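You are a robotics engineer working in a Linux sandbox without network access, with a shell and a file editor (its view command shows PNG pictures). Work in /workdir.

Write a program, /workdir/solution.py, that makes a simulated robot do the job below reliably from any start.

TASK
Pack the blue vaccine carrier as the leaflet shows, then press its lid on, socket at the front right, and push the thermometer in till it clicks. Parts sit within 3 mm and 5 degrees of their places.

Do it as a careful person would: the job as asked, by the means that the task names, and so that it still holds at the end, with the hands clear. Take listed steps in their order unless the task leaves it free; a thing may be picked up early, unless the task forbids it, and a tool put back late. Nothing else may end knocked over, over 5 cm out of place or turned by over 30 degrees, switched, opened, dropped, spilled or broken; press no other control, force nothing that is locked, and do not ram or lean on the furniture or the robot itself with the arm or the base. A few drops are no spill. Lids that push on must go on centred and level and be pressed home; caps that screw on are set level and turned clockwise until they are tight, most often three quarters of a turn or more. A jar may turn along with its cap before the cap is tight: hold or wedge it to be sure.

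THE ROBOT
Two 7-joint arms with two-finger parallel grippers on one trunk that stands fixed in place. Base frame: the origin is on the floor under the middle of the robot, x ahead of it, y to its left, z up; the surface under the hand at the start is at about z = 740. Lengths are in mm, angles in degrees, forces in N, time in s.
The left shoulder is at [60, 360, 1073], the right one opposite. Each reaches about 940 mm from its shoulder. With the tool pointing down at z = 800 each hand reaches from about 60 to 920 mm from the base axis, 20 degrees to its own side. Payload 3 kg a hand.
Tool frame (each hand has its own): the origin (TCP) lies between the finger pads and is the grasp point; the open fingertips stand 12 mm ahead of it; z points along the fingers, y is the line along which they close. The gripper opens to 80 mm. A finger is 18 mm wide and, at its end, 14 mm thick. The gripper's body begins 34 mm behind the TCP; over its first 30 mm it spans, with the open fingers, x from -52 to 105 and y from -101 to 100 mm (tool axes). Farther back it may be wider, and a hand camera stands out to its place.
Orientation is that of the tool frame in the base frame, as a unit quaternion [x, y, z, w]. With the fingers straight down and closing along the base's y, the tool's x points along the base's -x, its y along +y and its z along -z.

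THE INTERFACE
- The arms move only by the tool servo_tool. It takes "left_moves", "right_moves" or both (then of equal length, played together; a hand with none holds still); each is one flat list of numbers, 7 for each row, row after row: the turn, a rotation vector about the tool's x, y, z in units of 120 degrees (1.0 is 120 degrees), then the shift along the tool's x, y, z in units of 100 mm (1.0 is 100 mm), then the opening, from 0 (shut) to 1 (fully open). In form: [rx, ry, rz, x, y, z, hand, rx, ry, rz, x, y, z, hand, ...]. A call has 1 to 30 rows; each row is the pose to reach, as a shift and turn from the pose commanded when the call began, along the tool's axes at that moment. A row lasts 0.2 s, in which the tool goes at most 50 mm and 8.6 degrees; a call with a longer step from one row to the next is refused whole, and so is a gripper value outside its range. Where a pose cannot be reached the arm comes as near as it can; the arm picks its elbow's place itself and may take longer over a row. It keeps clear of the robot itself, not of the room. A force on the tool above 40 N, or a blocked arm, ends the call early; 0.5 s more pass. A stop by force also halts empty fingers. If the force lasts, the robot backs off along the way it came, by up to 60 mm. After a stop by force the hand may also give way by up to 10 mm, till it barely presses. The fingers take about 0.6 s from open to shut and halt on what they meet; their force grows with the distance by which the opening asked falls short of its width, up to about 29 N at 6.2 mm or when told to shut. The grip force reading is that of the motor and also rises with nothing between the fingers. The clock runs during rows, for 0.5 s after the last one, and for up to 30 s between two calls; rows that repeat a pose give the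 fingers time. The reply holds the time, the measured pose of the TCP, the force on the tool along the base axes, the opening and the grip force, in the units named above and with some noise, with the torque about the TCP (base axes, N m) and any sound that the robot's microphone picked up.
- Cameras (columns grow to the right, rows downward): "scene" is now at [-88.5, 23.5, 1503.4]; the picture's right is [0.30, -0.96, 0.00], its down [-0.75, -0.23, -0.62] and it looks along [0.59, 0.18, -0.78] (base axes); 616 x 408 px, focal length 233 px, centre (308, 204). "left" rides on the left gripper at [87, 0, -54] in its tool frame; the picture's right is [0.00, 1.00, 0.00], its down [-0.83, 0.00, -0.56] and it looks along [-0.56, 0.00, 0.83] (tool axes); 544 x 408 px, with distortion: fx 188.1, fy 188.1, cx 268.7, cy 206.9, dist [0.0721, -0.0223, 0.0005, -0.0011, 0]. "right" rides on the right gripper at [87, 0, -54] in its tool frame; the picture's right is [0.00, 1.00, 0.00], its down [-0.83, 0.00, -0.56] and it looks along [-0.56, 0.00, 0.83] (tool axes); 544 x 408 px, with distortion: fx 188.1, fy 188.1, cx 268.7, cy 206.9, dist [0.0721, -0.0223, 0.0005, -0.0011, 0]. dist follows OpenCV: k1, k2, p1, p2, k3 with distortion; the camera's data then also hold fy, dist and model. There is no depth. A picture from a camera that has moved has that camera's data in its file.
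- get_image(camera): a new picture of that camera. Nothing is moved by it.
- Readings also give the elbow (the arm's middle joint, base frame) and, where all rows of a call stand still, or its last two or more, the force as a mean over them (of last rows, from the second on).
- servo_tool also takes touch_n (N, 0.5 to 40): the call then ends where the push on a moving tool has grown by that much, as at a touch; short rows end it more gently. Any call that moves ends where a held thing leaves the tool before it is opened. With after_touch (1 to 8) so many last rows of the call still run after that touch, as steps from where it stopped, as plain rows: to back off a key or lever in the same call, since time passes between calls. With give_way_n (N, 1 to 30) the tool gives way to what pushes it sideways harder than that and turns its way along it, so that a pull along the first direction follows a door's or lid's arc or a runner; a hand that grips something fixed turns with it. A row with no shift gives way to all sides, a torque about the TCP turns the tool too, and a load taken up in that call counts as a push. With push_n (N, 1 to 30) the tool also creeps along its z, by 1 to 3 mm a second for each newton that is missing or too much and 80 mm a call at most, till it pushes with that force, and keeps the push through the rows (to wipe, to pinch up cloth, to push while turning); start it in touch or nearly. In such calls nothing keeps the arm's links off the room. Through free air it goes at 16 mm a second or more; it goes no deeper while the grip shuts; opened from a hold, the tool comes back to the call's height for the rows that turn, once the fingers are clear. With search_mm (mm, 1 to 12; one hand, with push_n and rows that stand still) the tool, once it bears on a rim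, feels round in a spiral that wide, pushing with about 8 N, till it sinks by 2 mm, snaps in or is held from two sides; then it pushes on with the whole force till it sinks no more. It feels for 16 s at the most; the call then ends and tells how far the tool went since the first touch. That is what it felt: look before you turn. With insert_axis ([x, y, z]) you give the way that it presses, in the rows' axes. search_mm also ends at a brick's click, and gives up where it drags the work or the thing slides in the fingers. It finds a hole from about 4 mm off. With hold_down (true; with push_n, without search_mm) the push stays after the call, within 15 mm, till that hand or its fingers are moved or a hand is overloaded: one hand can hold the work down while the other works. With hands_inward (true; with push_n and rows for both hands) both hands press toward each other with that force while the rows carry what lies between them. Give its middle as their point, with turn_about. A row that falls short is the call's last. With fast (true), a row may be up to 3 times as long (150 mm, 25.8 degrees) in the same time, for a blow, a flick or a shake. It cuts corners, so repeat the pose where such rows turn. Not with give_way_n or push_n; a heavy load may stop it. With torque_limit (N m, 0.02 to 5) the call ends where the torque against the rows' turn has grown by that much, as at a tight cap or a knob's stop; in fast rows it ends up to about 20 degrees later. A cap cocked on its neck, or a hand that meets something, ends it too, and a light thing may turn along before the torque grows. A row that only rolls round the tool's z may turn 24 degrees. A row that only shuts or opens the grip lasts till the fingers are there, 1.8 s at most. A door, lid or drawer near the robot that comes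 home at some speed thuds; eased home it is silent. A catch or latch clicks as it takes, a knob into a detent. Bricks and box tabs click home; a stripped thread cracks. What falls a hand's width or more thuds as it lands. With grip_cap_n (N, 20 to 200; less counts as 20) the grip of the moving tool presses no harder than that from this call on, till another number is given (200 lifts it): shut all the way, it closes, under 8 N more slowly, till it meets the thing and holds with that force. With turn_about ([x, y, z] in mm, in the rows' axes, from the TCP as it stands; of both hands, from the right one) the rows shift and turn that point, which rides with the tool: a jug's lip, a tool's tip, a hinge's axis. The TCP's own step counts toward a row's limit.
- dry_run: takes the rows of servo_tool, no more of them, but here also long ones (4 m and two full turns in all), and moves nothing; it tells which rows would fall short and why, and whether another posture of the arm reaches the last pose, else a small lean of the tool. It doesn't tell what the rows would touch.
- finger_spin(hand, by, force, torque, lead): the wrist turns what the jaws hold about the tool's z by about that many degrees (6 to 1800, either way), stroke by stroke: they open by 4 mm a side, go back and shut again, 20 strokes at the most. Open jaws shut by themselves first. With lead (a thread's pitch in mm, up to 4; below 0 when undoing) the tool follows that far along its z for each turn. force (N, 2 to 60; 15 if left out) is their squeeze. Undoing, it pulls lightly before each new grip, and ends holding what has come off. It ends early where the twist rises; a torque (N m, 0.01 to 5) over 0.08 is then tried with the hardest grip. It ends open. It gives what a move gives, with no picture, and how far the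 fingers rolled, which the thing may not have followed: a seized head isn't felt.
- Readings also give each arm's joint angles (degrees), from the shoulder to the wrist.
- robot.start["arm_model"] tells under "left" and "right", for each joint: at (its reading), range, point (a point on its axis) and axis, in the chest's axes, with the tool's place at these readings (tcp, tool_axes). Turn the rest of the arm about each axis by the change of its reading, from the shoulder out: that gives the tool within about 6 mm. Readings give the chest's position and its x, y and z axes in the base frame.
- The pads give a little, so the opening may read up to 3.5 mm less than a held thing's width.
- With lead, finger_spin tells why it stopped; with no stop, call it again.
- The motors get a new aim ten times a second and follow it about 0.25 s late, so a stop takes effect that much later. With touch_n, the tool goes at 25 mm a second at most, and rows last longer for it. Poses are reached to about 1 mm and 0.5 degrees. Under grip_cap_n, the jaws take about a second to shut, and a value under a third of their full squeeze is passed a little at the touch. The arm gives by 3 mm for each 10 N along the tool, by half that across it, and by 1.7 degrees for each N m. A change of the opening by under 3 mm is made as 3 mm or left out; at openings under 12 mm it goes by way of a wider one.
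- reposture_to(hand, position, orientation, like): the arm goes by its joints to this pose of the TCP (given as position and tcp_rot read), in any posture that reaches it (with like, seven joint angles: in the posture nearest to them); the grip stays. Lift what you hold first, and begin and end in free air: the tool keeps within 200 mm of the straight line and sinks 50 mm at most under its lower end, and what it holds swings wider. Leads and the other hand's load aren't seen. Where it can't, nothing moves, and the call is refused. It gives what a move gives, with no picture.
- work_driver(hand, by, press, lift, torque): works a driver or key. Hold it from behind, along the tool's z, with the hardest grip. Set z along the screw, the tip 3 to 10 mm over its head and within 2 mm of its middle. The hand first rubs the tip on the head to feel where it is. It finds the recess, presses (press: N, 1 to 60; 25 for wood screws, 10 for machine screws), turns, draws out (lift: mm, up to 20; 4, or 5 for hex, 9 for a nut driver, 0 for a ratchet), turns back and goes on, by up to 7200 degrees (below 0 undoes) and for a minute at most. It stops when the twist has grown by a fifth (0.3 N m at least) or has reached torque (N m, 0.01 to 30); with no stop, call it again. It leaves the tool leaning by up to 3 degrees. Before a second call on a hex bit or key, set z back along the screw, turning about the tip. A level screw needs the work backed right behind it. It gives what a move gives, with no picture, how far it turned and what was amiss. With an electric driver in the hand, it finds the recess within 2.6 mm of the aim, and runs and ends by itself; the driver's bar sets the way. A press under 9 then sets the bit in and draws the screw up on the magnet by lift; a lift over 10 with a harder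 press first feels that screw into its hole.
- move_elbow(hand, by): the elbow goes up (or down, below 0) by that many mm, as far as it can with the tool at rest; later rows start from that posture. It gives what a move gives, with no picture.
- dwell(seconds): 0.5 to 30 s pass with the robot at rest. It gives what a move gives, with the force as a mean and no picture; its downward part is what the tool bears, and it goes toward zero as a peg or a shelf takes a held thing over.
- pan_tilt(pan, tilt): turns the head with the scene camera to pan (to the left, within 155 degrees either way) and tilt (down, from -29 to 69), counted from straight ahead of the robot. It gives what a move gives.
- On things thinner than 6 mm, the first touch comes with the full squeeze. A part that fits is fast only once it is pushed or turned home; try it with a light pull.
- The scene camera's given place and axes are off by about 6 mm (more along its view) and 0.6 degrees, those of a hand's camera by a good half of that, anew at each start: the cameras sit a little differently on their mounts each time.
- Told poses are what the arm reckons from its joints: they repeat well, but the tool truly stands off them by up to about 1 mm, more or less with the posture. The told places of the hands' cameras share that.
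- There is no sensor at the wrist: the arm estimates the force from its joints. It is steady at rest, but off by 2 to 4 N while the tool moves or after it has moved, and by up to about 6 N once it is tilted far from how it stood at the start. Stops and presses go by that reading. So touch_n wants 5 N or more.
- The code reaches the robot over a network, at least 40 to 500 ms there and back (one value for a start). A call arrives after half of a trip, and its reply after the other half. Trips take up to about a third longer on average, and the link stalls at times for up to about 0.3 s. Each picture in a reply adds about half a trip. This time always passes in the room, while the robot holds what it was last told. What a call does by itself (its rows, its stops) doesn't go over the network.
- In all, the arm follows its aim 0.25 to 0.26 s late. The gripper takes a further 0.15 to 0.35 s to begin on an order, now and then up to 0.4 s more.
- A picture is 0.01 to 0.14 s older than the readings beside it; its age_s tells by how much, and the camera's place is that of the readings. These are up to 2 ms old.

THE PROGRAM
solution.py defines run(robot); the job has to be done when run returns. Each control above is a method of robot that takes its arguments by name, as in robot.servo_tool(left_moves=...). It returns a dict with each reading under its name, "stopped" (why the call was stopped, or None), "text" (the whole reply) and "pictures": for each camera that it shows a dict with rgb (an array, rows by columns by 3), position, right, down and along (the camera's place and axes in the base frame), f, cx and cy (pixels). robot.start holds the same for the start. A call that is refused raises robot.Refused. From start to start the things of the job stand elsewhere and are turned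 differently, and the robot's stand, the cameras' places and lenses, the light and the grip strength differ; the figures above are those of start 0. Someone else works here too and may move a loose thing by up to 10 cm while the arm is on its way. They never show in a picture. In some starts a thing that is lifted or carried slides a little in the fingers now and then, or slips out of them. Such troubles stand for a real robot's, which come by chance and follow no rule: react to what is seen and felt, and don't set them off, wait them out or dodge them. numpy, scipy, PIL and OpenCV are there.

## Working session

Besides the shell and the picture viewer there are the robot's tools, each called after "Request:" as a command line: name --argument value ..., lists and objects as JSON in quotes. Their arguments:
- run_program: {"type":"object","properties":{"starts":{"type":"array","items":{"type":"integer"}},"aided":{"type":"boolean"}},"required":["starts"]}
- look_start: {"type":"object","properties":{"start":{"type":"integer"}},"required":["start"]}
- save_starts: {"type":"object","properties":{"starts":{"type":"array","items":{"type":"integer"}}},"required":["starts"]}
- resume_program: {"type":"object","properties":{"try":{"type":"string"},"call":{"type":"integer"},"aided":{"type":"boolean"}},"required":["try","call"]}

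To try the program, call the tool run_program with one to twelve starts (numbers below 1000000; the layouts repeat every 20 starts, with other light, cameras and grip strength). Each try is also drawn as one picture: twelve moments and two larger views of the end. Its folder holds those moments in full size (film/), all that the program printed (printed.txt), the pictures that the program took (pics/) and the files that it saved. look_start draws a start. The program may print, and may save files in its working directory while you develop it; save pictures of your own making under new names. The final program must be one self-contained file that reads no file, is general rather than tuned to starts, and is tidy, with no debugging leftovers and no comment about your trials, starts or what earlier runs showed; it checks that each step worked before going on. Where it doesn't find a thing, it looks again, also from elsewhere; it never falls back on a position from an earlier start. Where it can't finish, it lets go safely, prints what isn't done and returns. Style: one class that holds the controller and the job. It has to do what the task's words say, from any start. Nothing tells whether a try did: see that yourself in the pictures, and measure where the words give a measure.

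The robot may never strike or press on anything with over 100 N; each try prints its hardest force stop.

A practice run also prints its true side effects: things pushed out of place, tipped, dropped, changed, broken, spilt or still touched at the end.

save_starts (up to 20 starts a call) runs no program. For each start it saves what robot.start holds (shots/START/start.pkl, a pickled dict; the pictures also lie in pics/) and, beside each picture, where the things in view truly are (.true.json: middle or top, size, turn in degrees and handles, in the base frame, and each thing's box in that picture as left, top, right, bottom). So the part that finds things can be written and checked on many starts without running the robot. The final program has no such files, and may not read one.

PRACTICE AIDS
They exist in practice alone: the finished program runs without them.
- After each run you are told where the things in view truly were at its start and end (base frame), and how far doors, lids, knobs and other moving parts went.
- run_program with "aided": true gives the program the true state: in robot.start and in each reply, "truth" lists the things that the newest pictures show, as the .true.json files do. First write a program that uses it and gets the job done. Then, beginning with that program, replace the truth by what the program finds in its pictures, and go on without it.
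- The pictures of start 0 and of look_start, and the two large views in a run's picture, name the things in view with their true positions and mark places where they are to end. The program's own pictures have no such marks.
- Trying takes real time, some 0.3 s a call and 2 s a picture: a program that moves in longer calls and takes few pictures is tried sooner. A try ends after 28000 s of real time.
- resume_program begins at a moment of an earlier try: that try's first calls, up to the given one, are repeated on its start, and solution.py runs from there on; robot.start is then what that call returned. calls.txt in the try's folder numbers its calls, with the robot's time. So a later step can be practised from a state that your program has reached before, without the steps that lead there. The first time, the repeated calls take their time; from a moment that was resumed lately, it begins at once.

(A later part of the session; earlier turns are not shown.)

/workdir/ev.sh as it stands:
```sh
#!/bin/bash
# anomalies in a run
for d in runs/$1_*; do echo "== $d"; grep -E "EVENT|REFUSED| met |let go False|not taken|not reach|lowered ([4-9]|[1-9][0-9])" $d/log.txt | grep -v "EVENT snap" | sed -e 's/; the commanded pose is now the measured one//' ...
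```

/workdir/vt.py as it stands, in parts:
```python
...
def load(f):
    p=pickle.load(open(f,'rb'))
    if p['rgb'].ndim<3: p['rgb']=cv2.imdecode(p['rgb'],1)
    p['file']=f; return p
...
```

Request:
run_program --starts '[60,61,62,63,64,65,66,67,68,69,70,71]' --aided true

```text
start 60: the program ran to its end; ended at 566 s after 307 calls; force stops 0; side effects: none; picture: runs/021_start60/film.png
truly, at the start (base frame, mm): insulated carrier middle [468.0, 102.0, 808.0], turned -86.0 degrees; ice pack middle [336.0, 459.0, 787.0], turned -79.0 degrees; ice pack middle [364.0, 322.0, 787.0], turned -79.0 degrees; ice pack middle [465.0, 294.0, 787.0], turned 11.0 degrees; ice pack middle [591.0, 319.0, 787.0], turned 11.0 degrees; vial rack middle [376.0, -109.0, 785.0], turned -87.0 degrees; vaccine vial middle [494.0, -247.0, 771.0], turned 42.0 degrees; vaccine vial middle [501.0, -313.0, 771.0], turned 142.0 degrees; vaccine vial middle [410.0, -270.0, 771.0], turned 69.0 degrees; vaccine vial middle [409.0, -319.0, 771.0], turned 59.0 degrees; foam pad middle [534.0, -135.0, 760.0], turned -87.0 degrees; carrier lid middle [508.0, 454.0, 776.0], turned -79.0 degrees; dial thermometer middle [576.0, -259.0, 759.0], turned -166.0 degrees; vial tray middle [475.0, -188.0, 750.0], turned -87.0 degrees; ice pack tray middle [471.0, 410.0, 746.0], turned -79.0 degrees
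truly, at the end (base frame, mm): insulated carrier middle [468.0, 102.0, 808.0], turned -86.0 degrees; carrier lid middle [468.0, 102.0, 897.0], turned -86.0 degrees; dial thermometer middle [413.0, 38.0, 915.0], turned -161.0 degrees; ice pack tray middle [471.0, 410.0, 746.0], turned -79.0 degrees
The carrier is packed and shut, and the thermometer is in its socket.
clock 566.0 pictures 73 cpu 19

start 61: the program ran to its end; ended at 693 s after 321 calls; force stops 1, the hardest at 40 N; side effects: none; picture: runs/021_start61/film.png
truly, at the start (base frame, mm): insulated carrier middle [509.0, 146.0, 808.0], turned -92.0 degrees; ice pack middle [334.0, 521.0, 787.0], turned -95.0 degrees; ice pack middle [322.0, 381.0, 787.0], turned -95.0 degrees; ice pack middle [411.0, 326.0, 787.0], turned -5.0 degrees; ice pack middle [539.0, 315.0, 787.0], turned -5.0 degrees; vial rack middle [363.0, -55.0, 785.0], turned -90.0 degrees; vaccine vial middle [328.0, -170.0, 771.0], turned -166.0 degrees; vaccine vial middle [479.0, -239.0, 771.0], turned 62.0 degrees; vaccine vial middle [340.0, -225.0, 771.0], turned 58.0 degrees; vaccine vial middle [602.0, -237.0, 771.0], turned -54.0 degrees; foam pad middle [520.0, -90.0, 760.0], turned -90.0 degrees; carrier lid middle [497.0, 468.0, 776.0], turned -95.0 degrees; dial thermometer middle [543.0, -245.0, 760.0], turned -90.0 degrees; vaccine carrier leaflet middle [829.0, 253.0, 873.0], turned -71.0 degrees; ice pack tray middle [449.0, 436.0, 746.0], turned -95.0 degrees; vial tray middle [458.0, -140.0, 750.0], turned -90.0 degrees
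truly, at the end (base frame, mm): insulated carrier middle [510.0, 146.0, 808.0], turned -92.0 degrees; carrier lid middle [510.0, 146.0, 897.0], turned -92.0 degrees; dial thermometer middle [448.0, 88.0, 915.0], turned -92.0 degrees; ice pack tray middle [449.0, 436.0, 746.0], turned -95.0 degrees
The carrier is packed and shut, and the thermometer is in its socket.
clock 692.6 pictures 82 cpu 33

start 62: the program ran to its end; ended at 591 s after 322 calls; force stops 0; side effects: none; picture: runs/021_start62/film.png
truly, at the start (base frame, mm): insulated carrier middle [588.0, 131.0, 808.0], turned -89.0 degrees; ice pack middle [413.0, 539.0, 787.0], turned -77.0 degrees; ice pack middle [413.0, 386.0, 787.0], turned -94.0 degrees; ice pack middle [504.0, 333.0, 787.0], turned -4.0 degrees; ice pack middle [631.0, 325.0, 787.0], turned -4.0 degrees; vial rack middle [463.0, -55.0, 785.0], turned -90.0 degrees; vaccine vial middle [515.0, -190.0, 771.0], turned -149.0 degrees; vaccine vial middle [587.0, -223.0, 771.0], turned 46.0 degrees; vaccine vial middle [451.0, -189.0, 771.0], turned -7.0 degrees; vaccine vial middle [417.0, -139.0, 771.0], turned 179.0 degrees; foam pad middle [634.0, -79.0, 760.0], turned 89.0 degrees; carrier lid middle [586.0, 477.0, 776.0], turned -94.0 degrees; dial thermometer middle [643.0, -245.0, 760.0], turned -90.0 degrees; vial tray middle [558.0, -140.0, 750.0], turned -90.0 degrees; ice pack tray middle [539.0, 444.0, 746.0], turned -94.0 degrees
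truly, at the end (base frame, mm): insulated carrier middle [588.0, 131.0, 808.0], turned -89.0 degrees; carrier lid middle [588.0, 131.0, 897.0], turned -89.0 degrees; dial thermometer middle [529.0, 71.0, 915.0], turned -90.0 degrees; ice pack tray middle [539.0, 444.0, 746.0], turned -94.0 degrees
The carrier is packed and shut, and the thermometer is in its socket.
clock 590.5 pictures 76 cpu 20

start 63: the program ran to its end; ended at 694 s after 332 calls; force stops 0; side effects: none; picture: runs/021_start63/film.png
truly, at the start (base frame, mm): insulated carrier middle [691.0, 187.0, 808.0], turned -87.0 degrees; ice pack middle [498.0, 590.0, 787.0], turned -92.0 degrees; ice pack middle [493.0, 450.0, 787.0], turned -92.0 degrees; ice pack middle [585.0, 399.0, 787.0], turned -2.0 degrees; ice pack middle [713.0, 394.0, 787.0], turned -2.0 degrees; vial rack middle [513.0, -5.0, 785.0], turned -90.0 degrees; vaccine vial middle [745.0, -174.0, 771.0], turned 180.0 degrees; vaccine vial middle [597.0, -181.0, 771.0], turned -86.0 degrees; vaccine vial middle [473.0, -75.0, 771.0], turned 2.0 degrees; vaccine vial middle [477.0, -216.0, 771.0], turned 110.0 degrees; foam pad middle [670.0, -40.0, 760.0], turned -90.0 degrees; carrier lid middle [663.0, 545.0, 776.0], turned -92.0 degrees; dial thermometer middle [693.0, -195.0, 760.0], turned -90.0 degrees; vial tray middle [608.0, -90.0, 750.0], turned -90.0 degrees; ice pack tray middle [617.0, 510.0, 746.0], turned -92.0 degrees
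truly, at the end (base frame, mm): insulated carrier middle [691.0, 187.0, 808.0], turned -87.0 degrees; carrier lid middle [691.0, 187.0, 897.0], turned -87.0 degrees; dial thermometer middle [634.0, 124.0, 915.0], turned -86.0 degrees; ice pack tray middle [617.0, 511.0, 746.0], turned -92.0 degrees
The carrier is packed and shut, and the thermometer is in its socket.
clock 694.0 pictures 75 cpu 18

start 64: the program ran to its end; ended at 578 s after 310 calls; force stops 0; side effects: none; picture: runs/021_start64/film.png
truly, at the start (base frame, mm): insulated carrier middle [492.0, 212.0, 808.0], turned -103.0 degrees; ice pack middle [344.0, 610.0, 787.0], turned -92.0 degrees; ice pack middle [339.0, 470.0, 787.0], turned -92.0 degrees; ice pack middle [431.0, 419.0, 787.0], turned -2.0 degrees; ice pack middle [559.0, 414.0, 787.0], turned -2.0 degrees; vial rack middle [359.0, 0.0, 785.0], turned -90.0 degrees; vaccine vial middle [345.0, -103.0, 771.0], turned 76.0 degrees; vaccine vial middle [480.0, -147.0, 771.0], turned -117.0 degrees; vaccine vial middle [395.0, -175.0, 771.0], turned 72.0 degrees; vaccine vial middle [450.0, -199.0, 771.0], turned 112.0 degrees; foam pad middle [527.0, -23.0, 760.0], turned 2.0 degrees; carrier lid middle [509.0, 565.0, 776.0], turned -92.0 degrees; dial thermometer middle [539.0, -190.0, 760.0], turned -90.0 degrees; vial tray middle [454.0, -85.0, 750.0], turned -90.0 degrees; ice pack tray middle [463.0, 530.0, 746.0], turned -92.0 degrees; vaccine carrier leaflet middle [841.0, 270.0, 873.0], turned -77.0 degrees
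truly, at the end (base frame, mm): insulated carrier middle [493.0, 212.0, 808.0], turned -103.0 degrees; carrier lid middle [493.0, 212.0, 897.0], turned -103.0 degrees; dial thermometer middle [421.0, 168.0, 915.0], turned -81.0 degrees; ice pack tray middle [463.0, 530.0, 746.0], turned -92.0 degrees
The carrier is packed and shut, and the thermometer is in its socket.
clock 577.8 pictures 72 cpu 18

start 65: the program ran to its end; ended at 684 s after 312 calls; force stops 0; side effects: none; picture: runs/021_start65/film.png
truly, at the start (base frame, mm): insulated carrier middle [619.0, 57.0, 808.0], turned -90.0 degrees; ice pack middle [423.0, 425.0, 787.0], turned -84.0 degrees; ice pack middle [437.0, 285.0, 787.0], turned -84.0 degrees; ice pack middle [540.0, 239.0, 787.0], turned -179.0 degrees; ice pack middle [663.0, 260.0, 787.0], turned 6.0 degrees; vial rack middle [482.0, -162.0, 785.0], turned -85.0 degrees; vaccine vial middle [527.0, -250.0, 771.0], turned 120.0 degrees; vaccine vial middle [609.0, -337.0, 771.0], turned 30.0 degrees; vaccine vial middle [474.0, -242.0, 771.0], turned 7.0 degrees; vaccine vial middle [545.0, -296.0, 771.0], turned 77.0 degrees; foam pad middle [641.0, -183.0, 760.0], turned -85.0 degrees; carrier lid middle [593.0, 403.0, 776.0], turned -84.0 degrees; dial thermometer middle [678.0, -335.0, 760.0], turned -85.0 degrees; vial tray middle [584.0, -238.0, 750.0], turned -85.0 degrees; ice pack tray middle [552.0, 363.0, 746.0], turned -84.0 degrees; vaccine carrier leaflet middle [951.0, 56.0, 873.0], turned -87.0 degrees
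truly, at the end (base frame, mm): insulated carrier middle [619.0, 57.0, 808.0], turned -90.0 degrees; carrier lid middle [619.0, 57.0, 897.0], turned -90.0 degrees; dial thermometer middle [559.0, -3.0, 915.0], turned -79.0 degrees; ice pack tray middle [552.0, 363.0, 746.0], turned -84.0 degrees
The carrier is packed and shut, and the thermometer is in its socket.
clock 684.1 pictures 77 cpu 20

start 66: the program ran to its end; ended at 1402 s after 415 calls; force stops 0; side effects: none; picture: runs/021_start66/film.png
truly, at the start (base frame, mm): insulated carrier middle [499.0, 83.0, 808.0], turned -89.0 degrees; ice pack middle [342.0, 479.0, 787.0], turned -95.0 degrees; ice pack middle [330.0, 340.0, 787.0], turned -95.0 degrees; ice pack middle [420.0, 284.0, 787.0], turned -5.0 degrees; ice pack middle [547.0, 273.0, 787.0], turned -5.0 degrees; vial rack middle [378.0, -113.0, 785.0], turned -94.0 degrees; vaccine vial middle [414.0, -226.0, 771.0], turned -94.0 degrees; vaccine vial middle [496.0, -308.0, 771.0], turned -175.0 degrees; vaccine vial middle [373.0, -187.0, 771.0], turned -111.0 degrees; vaccine vial middle [386.0, -271.0, 771.0], turned -137.0 degrees; foam pad middle [532.0, -160.0, 760.0], turned -94.0 degrees; carrier lid middle [505.0, 426.0, 776.0], turned -95.0 degrees; dial thermometer middle [569.0, -286.0, 758.0], turned 117.0 degrees; vial tray middle [466.0, -205.0, 750.0], turned -94.0 degrees; vaccine carrier leaflet middle [865.0, 215.0, 873.0], turned -94.0 degrees
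truly, at the end (base frame, mm): insulated carrier middle [553.0, 74.0, 808.0], turned -91.0 degrees; ice pack middle [555.0, 397.0, 821.0], turned -88.0 degrees; ice pack middle [553.0, 140.0, 803.0], turned 0.0 degrees; ice pack middle [553.0, 10.0, 803.0], turned 0.0 degrees; vial rack middle [378.0, -113.0, 785.0], turned -94.0 degrees; vaccine vial middle [414.0, -226.0, 771.0], turned -94.0 degrees; vaccine vial middle [496.0, -308.0, 771.0], turned -175.0 degrees; vaccine vial middle [373.0, -187.0, 771.0], turned -111.0 degrees; vaccine vial middle [386.0, -271.0, 771.0], turned -137.0 degrees; foam pad middle [532.0, -160.0, 760.0], turned -94.0 degrees; carrier lid middle [505.0, 426.0, 776.0], turned -95.0 degrees; dial thermometer middle [569.0, -286.0, 758.0], turned 117.0 degrees; ice pack tray middle [457.0, 394.0, 746.0], turned -95.0 degrees
Stopped, as the ice pack is not to be found or does not go in. Not in place: 1 x ice pack, 1 x vial rack, 4 x vial, 1 x foam pad, 1 x lid, 1 x thermometer.
clock 1401.7 pictures 140 cpu 754

start 67: the program ran to its end; ended at 664 s after 311 calls; force stops 0; side effects: none; picture: runs/021_start67/film.png
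truly, at the start (base frame, mm): insulated carrier middle [632.0, 190.0, 808.0], turned -90.0 degrees; ice pack middle [471.0, 595.0, 787.0], turned -87.0 degrees; ice pack middle [479.0, 455.0, 787.0], turned -87.0 degrees; ice pack middle [576.0, 413.0, 787.0], turned 3.0 degrees; ice pack middle [703.0, 420.0, 787.0], turned 3.0 degrees; vial rack middle [521.0, -29.0, 785.0], turned 176.0 degrees; vaccine vial middle [579.0, -162.0, 771.0], turned -149.0 degrees; vaccine vial middle [464.0, -162.0, 771.0], turned 63.0 degrees; vaccine vial middle [516.0, -127.0, 771.0], turned -17.0 degrees; vaccine vial middle [501.0, -219.0, 771.0], turned 157.0 degrees; foam pad middle [683.0, -44.0, 760.0], turned -87.0 degrees; carrier lid middle [640.0, 566.0, 776.0], turned -87.0 degrees; dial thermometer middle [673.0, -173.0, 758.0], turned 15.0 degrees; vial tray middle [608.0, -90.0, 750.0], turned -90.0 degrees
truly, at the end (base frame, mm): insulated carrier middle [632.0, 190.0, 808.0], turned -90.0 degrees; carrier lid middle [632.0, 190.0, 897.0], turned -90.0 degrees; dial thermometer middle [573.0, 130.0, 915.0], turned -3.0 degrees; ice pack tray middle [597.0, 527.0, 746.0], turned -87.0 degrees
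The carrier is packed and shut, and the thermometer is in its socket.
clock 663.4 pictures 72 cpu 17

start 68: the program ran to its end; ended at 630 s after 315 calls; force stops 0; side effects: none; picture: runs/021_start68/film.png
truly, at the start (base frame, mm): insulated carrier middle [461.0, 48.0, 808.0], turned -85.0 degrees; ice pack middle [338.0, 425.0, 787.0], turned -89.0 degrees; ice pack middle [339.0, 285.0, 787.0], turned -89.0 degrees; ice pack middle [433.0, 238.0, 787.0], turned 1.0 degrees; ice pack middle [561.0, 240.0, 787.0], turned 1.0 degrees; vial rack middle [367.0, -150.0, 785.0], turned -94.0 degrees; vaccine vial middle [480.0, -353.0, 771.0], turned 59.0 degrees; vaccine vial middle [380.0, -328.0, 771.0], turned 24.0 degrees; vaccine vial middle [426.0, -310.0, 771.0], turned 166.0 degrees; vaccine vial middle [388.0, -234.0, 771.0], turned 63.0 degrees; foam pad middle [521.0, -197.0, 760.0], turned -94.0 degrees; carrier lid middle [505.0, 388.0, 776.0], turned -89.0 degrees; dial thermometer middle [532.0, -354.0, 760.0], turned -94.0 degrees; vaccine carrier leaflet middle [832.0, 18.0, 873.0], turned -82.0 degrees; vial tray middle [455.0, -243.0, 750.0], turned -94.0 degrees; ice pack tray middle [460.0, 352.0, 746.0], turned -89.0 degrees
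truly, at the end (base frame, mm): insulated carrier middle [461.0, 48.0, 808.0], turned -85.0 degrees; carrier lid middle [461.0, 48.0, 897.0], turned -85.0 degrees; dial thermometer middle [407.0, -17.0, 915.0], turned -95.0 degrees; ice pack tray middle [460.0, 352.0, 746.0], turned -89.0 degrees
The carrier is packed and shut, and the thermometer is in its socket.
clock 629.9 pictures 71 cpu 18

start 69: the program ran to its end; ended at 653 s after 343 calls; force stops 0; side effects: none; picture: runs/021_start69/film.png
truly, at the start (base frame, mm): insulated carrier middle [607.0, 218.0, 808.0], turned -89.0 degrees; ice pack middle [486.0, 591.0, 787.0], turned -86.0 degrees; ice pack middle [485.0, 440.0, 787.0], turned 107.0 degrees; ice pack middle [593.0, 411.0, 787.0], turned 4.0 degrees; ice pack middle [721.0, 420.0, 787.0], turned 4.0 degrees; vial rack middle [550.0, -7.0, 785.0], turned -96.0 degrees; vaccine vial middle [638.0, -160.0, 771.0], turned 24.0 degrees; vaccine vial middle [574.0, -167.0, 771.0], turned -102.0 degrees; vaccine vial middle [569.0, -100.0, 771.0], turned -22.0 degrees; vaccine vial middle [513.0, -127.0, 771.0], turned -129.0 degrees; foam pad middle [703.0, -58.0, 760.0], turned -96.0 degrees; carrier lid middle [655.0, 564.0, 776.0], turned -86.0 degrees; dial thermometer middle [683.0, -196.0, 758.0], turned -94.0 degrees; vial tray middle [636.0, -101.0, 750.0], turned -96.0 degrees
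truly, at the end (base frame, mm): insulated carrier middle [607.0, 218.0, 808.0], turned -89.0 degrees; carrier lid middle [607.0, 218.0, 897.0], turned -89.0 degrees; dial thermometer middle [548.0, 157.0, 915.0], turned -99.0 degrees; ice pack tray middle [613.0, 525.0, 746.0], turned -86.0 degrees
The carrier is packed and shut, and the thermometer is in its socket.
clock 653.0 pictures 73 cpu 21

start 70: the program ran to its end; ended at 1569 s after 691 calls; force stops 0; side effects: none; picture: runs/021_start70/film.png
truly, at the start (base frame, mm): insulated carrier middle [601.0, 161.0, 808.0], turned -90.0 degrees; ice pack middle [449.0, 510.0, 787.0], turned -88.0 degrees; ice pack middle [455.0, 370.0, 787.0], turned -88.0 degrees; ice pack middle [551.0, 326.0, 787.0], turned 2.0 degrees; ice pack middle [679.0, 331.0, 787.0], turned 2.0 degrees; vial rack middle [457.0, -54.0, 785.0], turned -84.0 degrees; vaccine vial middle [451.0, -256.0, 771.0], turned -149.0 degrees; vaccine vial middle [554.0, -227.0, 771.0], turned -89.0 degrees; vaccine vial middle [597.0, -219.0, 771.0], turned -4.0 degrees; vaccine vial middle [455.0, -163.0, 771.0], turned 123.0 degrees; foam pad middle [625.0, -108.0, 760.0], turned 8.0 degrees; carrier lid middle [618.0, 478.0, 776.0], turned -88.0 degrees; dial thermometer middle [656.0, -224.0, 760.0], turned -84.0 degrees; vial tray middle [561.0, -129.0, 750.0], turned -84.0 degrees; ice pack tray middle [574.0, 440.0, 746.0], turned -88.0 degrees
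truly, at the end (base frame, mm): insulated carrier middle [601.0, 161.0, 808.0], turned -90.0 degrees; ice pack middle [666.0, 161.0, 803.0], turned -90.0 degrees; ice pack middle [535.0, 161.0, 803.0], turned -90.0 degrees; ice pack middle [601.0, 95.0, 803.0], turned 0.0 degrees; ice pack middle [600.0, 227.0, 803.0], turned 0.0 degrees; vial rack middle [600.0, 161.0, 801.0], turned -90.0 degrees; vaccine vial middle [613.0, 139.0, 797.0], turned -115.0 degrees; vaccine vial middle [521.0, -229.0, 771.0], turned -80.0 degrees; vaccine vial middle [583.0, -219.0, 771.0], turned -12.0 degrees; vaccine vial middle [430.0, -166.0, 771.0], turned 124.0 degrees; foam pad middle [625.0, -108.0, 760.0], turned 8.0 degrees; carrier lid middle [618.0, 478.0, 776.0], turned -88.0 degrees; dial thermometer middle [656.0, -224.0, 760.0], turned -84.0 degrees; ice pack tray middle [574.0, 440.0, 746.0], turned -88.0 degrees
Stopped, as the vial is not to be found or does not go in. Not in place: 4 x vial, 1 x foam pad, 1 x lid, 1 x thermometer.
clock 1569.3 pictures 175 cpu 59

start 71: the program ran to its end; ended at 578 s after 298 calls; force stops 1, the hardest at 40 N; side effects: none; picture: runs/021_start71/film.png
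truly, at the start (base frame, mm): insulated carrier middle [484.0, 139.0, 808.0], turned -90.0 degrees; ice pack middle [328.0, 569.0, 787.0], turned 81.0 degrees; ice pack middle [281.0, 434.0, 787.0], turned -105.0 degrees; ice pack middle [359.0, 363.0, 787.0], turned -15.0 degrees; ice pack middle [482.0, 330.0, 787.0], turned -15.0 degrees; vial rack middle [313.0, -55.0, 785.0], turned -90.0 degrees; vaccine vial middle [349.0, -155.0, 771.0], turned -81.0 degrees; vaccine vial middle [408.0, -198.0, 771.0], turned -3.0 degrees; vaccine vial middle [550.0, -237.0, 771.0], turned 77.0 degrees; vaccine vial middle [266.0, -133.0, 771.0], turned 29.0 degrees; foam pad middle [470.0, -90.0, 760.0], turned -90.0 degrees; carrier lid middle [468.0, 488.0, 776.0], turned -105.0 degrees; dial thermometer middle [502.0, -212.0, 758.0], turned -90.0 degrees; ice pack tray middle [415.0, 465.0, 746.0], turned -105.0 degrees; vial tray middle [408.0, -140.0, 750.0], turned -90.0 degrees; vaccine carrier leaflet middle [783.0, 182.0, 873.0], turned -100.0 degrees
truly, at the end (base frame, mm): insulated carrier middle [484.0, 139.0, 808.0], turned -90.0 degrees; carrier lid middle [484.0, 139.0, 897.0], turned -90.0 degrees; dial thermometer middle [425.0, 79.0, 915.0], turned -93.0 degrees; ice pack tray middle [415.0, 465.0, 746.0], turned -105.0 degrees
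The carrier is packed and shut, and the thermometer is in its socket.
clock 577.7 pictures 72 cpu 18
```

```bash
cd /workdir; python3 verify.py 021; ./ev.sh 021
```

```text
021_start60 pack x4 d1.5 z803-803 t0 y1 | rack x1 d1.0 z801-801 t0 y0 | vial x4 d1.7 z792-792 t0 y0 | pad x1 d0.0 z864-864 t0 y1
021_start61 pack x4 d1.3 z803-803 t0 y0 | rack x1 d0.0 z801-801 t0 y0 | vial x4 d1.3 z792-792 t0 y0 | pad x1 d1.0 z864-864 t0 y1
021_start62 pack x4 d1.5 z803-803 t0 y0 | rack x1 d1.4 z801-801 t0 y0 | vial x4 d0.7 z792-792 t0 y0 | pad x1 d0.0 z864-864 t0 y1
021_start63 pack x4 d1.8 z803-803 t0 y1 | rack x1 d0.0 z801-801 t0 y1 | vial x4 d1.4 z792-792 t0 y0 | pad x1 d0.0 z864-864 t0 y1
021_start64 pack x4 d1.7 z803-803 t0 y0 | rack x1 d1.0 z801-801 t0 y0 | vial x4 d1.5 z792-792 t0 y0 | pad x1 d1.4 z864-864 t0 y1
021_start65 pack x4 d1.4 z803-803 t0 y0 | rack x1 d1.4 z801-801 t0 y0 | vial x4 d1.4 z792-792 t0 y0 | pad x1 d0.0 z864-864 t0 y1
021_start66 pack x3 d1.5 z803-803 t0 y1 | rack x0  | vial x0  | pad x0 
021_start67 pack x4 d1.4 z803-803 t0 y1 | rack x1 d0.0 z801-801 t0 y1 | vial x4 d1.4 z792-792 t0 y0 | pad x1 d0.0 z864-864 t0 y1
021_start68 pack x4 d1.4 z803-803 t0 y1 | rack x1 d0.0 z801-801 t0 y1 | vial x4 d1.4 z792-792 t0 y0 | pad x1 d0.0 z864-864 t0 y1
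021_start69 pack x4 d2.1 z803-803 t0 y0 | rack x1 d1.4 z801-801 t0 y0 | vial x4 d1.6 z792-792 t0 y0 | pad x1 d0.0 z864-864 t0 y1
021_start70 pack x4 d1.4 z803-803 t0 y0 | rack x1 d1.0 z801-801 t0 y0 | vial x1 d14.6 z797-797 t81 y0 | pad x0 
021_start71 pack x4 d2.0 z803-803 t0 y1 | rack x1 d1.4 z801-801 t0 y1 | vial x4 d1.4 z792-792 t0 y0 | pad x1 d1.0 z864-864 t0 y1
== runs/021_start60
== runs/021_start61
   [85] EVENT None row 7 (left hand): the held thing left the tool [334.1, 520.6, 874.5]
[85] p15 let go False row 7 (left hand): the held thing left the tool; 
   [229] EVENT None row 7 (left hand): the force on the tool passed its limit at 40 N ; the commanded pose is now the mea [322.3, 381.5, 828.6]
== runs/021_start62
   [111] EVENT None row 7 (left hand): the held thing left the tool [412.8, 537.7, 886.5]
[111] p19 let go False row 7 (left hand): the held thing left the tool; 
== runs/021_start63
[541] p60 not reachable left pick [669.7 -41.1 772.8] [ 0.  0. -1.]
[541] p60 not reachable left pick [670.  -41.1 772.8] [-0.1 -0.  -1. ]
[541] p60 not reachable left pick [669.3 -41.1 772.8] [ 0.1  0.  -1. ]
== runs/021_start64
== runs/021_start65
   [124] EVENT None row 7 (left hand): the held thing left the tool [423.3, 424.9, 883.5]
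[124] p19 let go False row 7 (left hand): the held thing left the tool; 
== runs/021_start66
[187] p32 not reachable left put [617.7  73.5 848.7] [ 0.2 -0.  -1. ]
[187] p32 not reachable left put [617.4  73.5 851.6] [ 0.3 -0.  -1. ]
[187] p32 not reachable left put [617.1  73.5 854.8] [ 0.4 -0.  -0.9]
[187] p32 not reachable left pick [331.3 339.9 828.8] [-0.3  0.  -1. ]
[187] p32 not reachable left put [616.8  73.5 858.2] [ 0.5 -0.  -0.9]
[187] p32 not reachable left put [618.   73.5 846.2] [ 0.1 -0.  -1. ]
   [276] EVENT None row 8 (left hand): the held thing left the tool [565.0, 420.8, 926.3]
[276] p41 let go False row 8 (left hand): the held thing left the tool; 
[1066] p112 not taken None
== runs/021_start67
[447] p52 not reachable left pick [ 515.8 -127.8  801.3] [ 0.  0. -1.]
== runs/021_start68
[465] p56 not reachable right pick [ 521.5 -198.   772.3] [ 0.  0. -1.]
[465] p56 not reachable right pick [ 521.8 -198.   772.3] [-0.1 -0.  -1. ]
[465] p56 not reachable right pick [ 521.1 -198.   772.3] [ 0.1  0.  -1. ]
== runs/021_start69
[416] p50 not reachable left pick [ 637.1 -159.1  801.7] [ 0.  0. -1.]
[416] p50 not reachable left put [580.8 244.8 843.9] [ 0.  0. -1.]
[416] p50 not reachable left pick [ 510.5 -125.9  802. ] [ 0.  0. -1.]
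[416] p50 not reachable left put [580.8 244.8 843.9] [ 0.  0. -1.]
[416] p50 not reachable left pick [569.8 -99.4 802. ] [ 0.  0. -1.]
[416] p50 not reachable left put [580.8 244.8 843.9] [ 0.  0. -1.]
[416] p50 not reachable left pick [ 574.9 -166.3  802. ] [ 0.  0. -1.]
[416] p50 not reachable left put [580.8 244.8 843.9] [ 0.  0. -1.]
== runs/021_start70
[379] p48 met 28.47 row 19 (right hand): the force on the tool change
[389] p49 met 28.66 row 19 (right hand): the force on the tool change
[400] p50 met 25.09 row 19 (right hand): the force on the tool change
[470] p58 met 22.25 row 20 (right hand): the force on the tool change
[481] p59 met 22.41 row 20 (right hand): the force on the tool change
[492] p60 met 22.53 row 20 (right hand): the force on the tool change
[562] p68 met 21.71 row 21 (right hand): the force on the tool change
[573] p69 met 21.49 row 21 (right hand): the force on the tool change
[584] p70 met 22.0 row 20 (right hand): the force on the tool change
[654] p78 met 22.15 row 20 (right hand): the force on the tool change
[665] p79 met 22.09 row 21 (right hand): the force on the tool change
[676] p80 met 21.82 row 21 (right hand): the force on the tool change
== runs/021_start71
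   [195] EVENT None row 7 (left hand): the force on the tool passed its limit at 40 N ; the commanded pose is now the mea [282.4, 433.1, 829.1]
```

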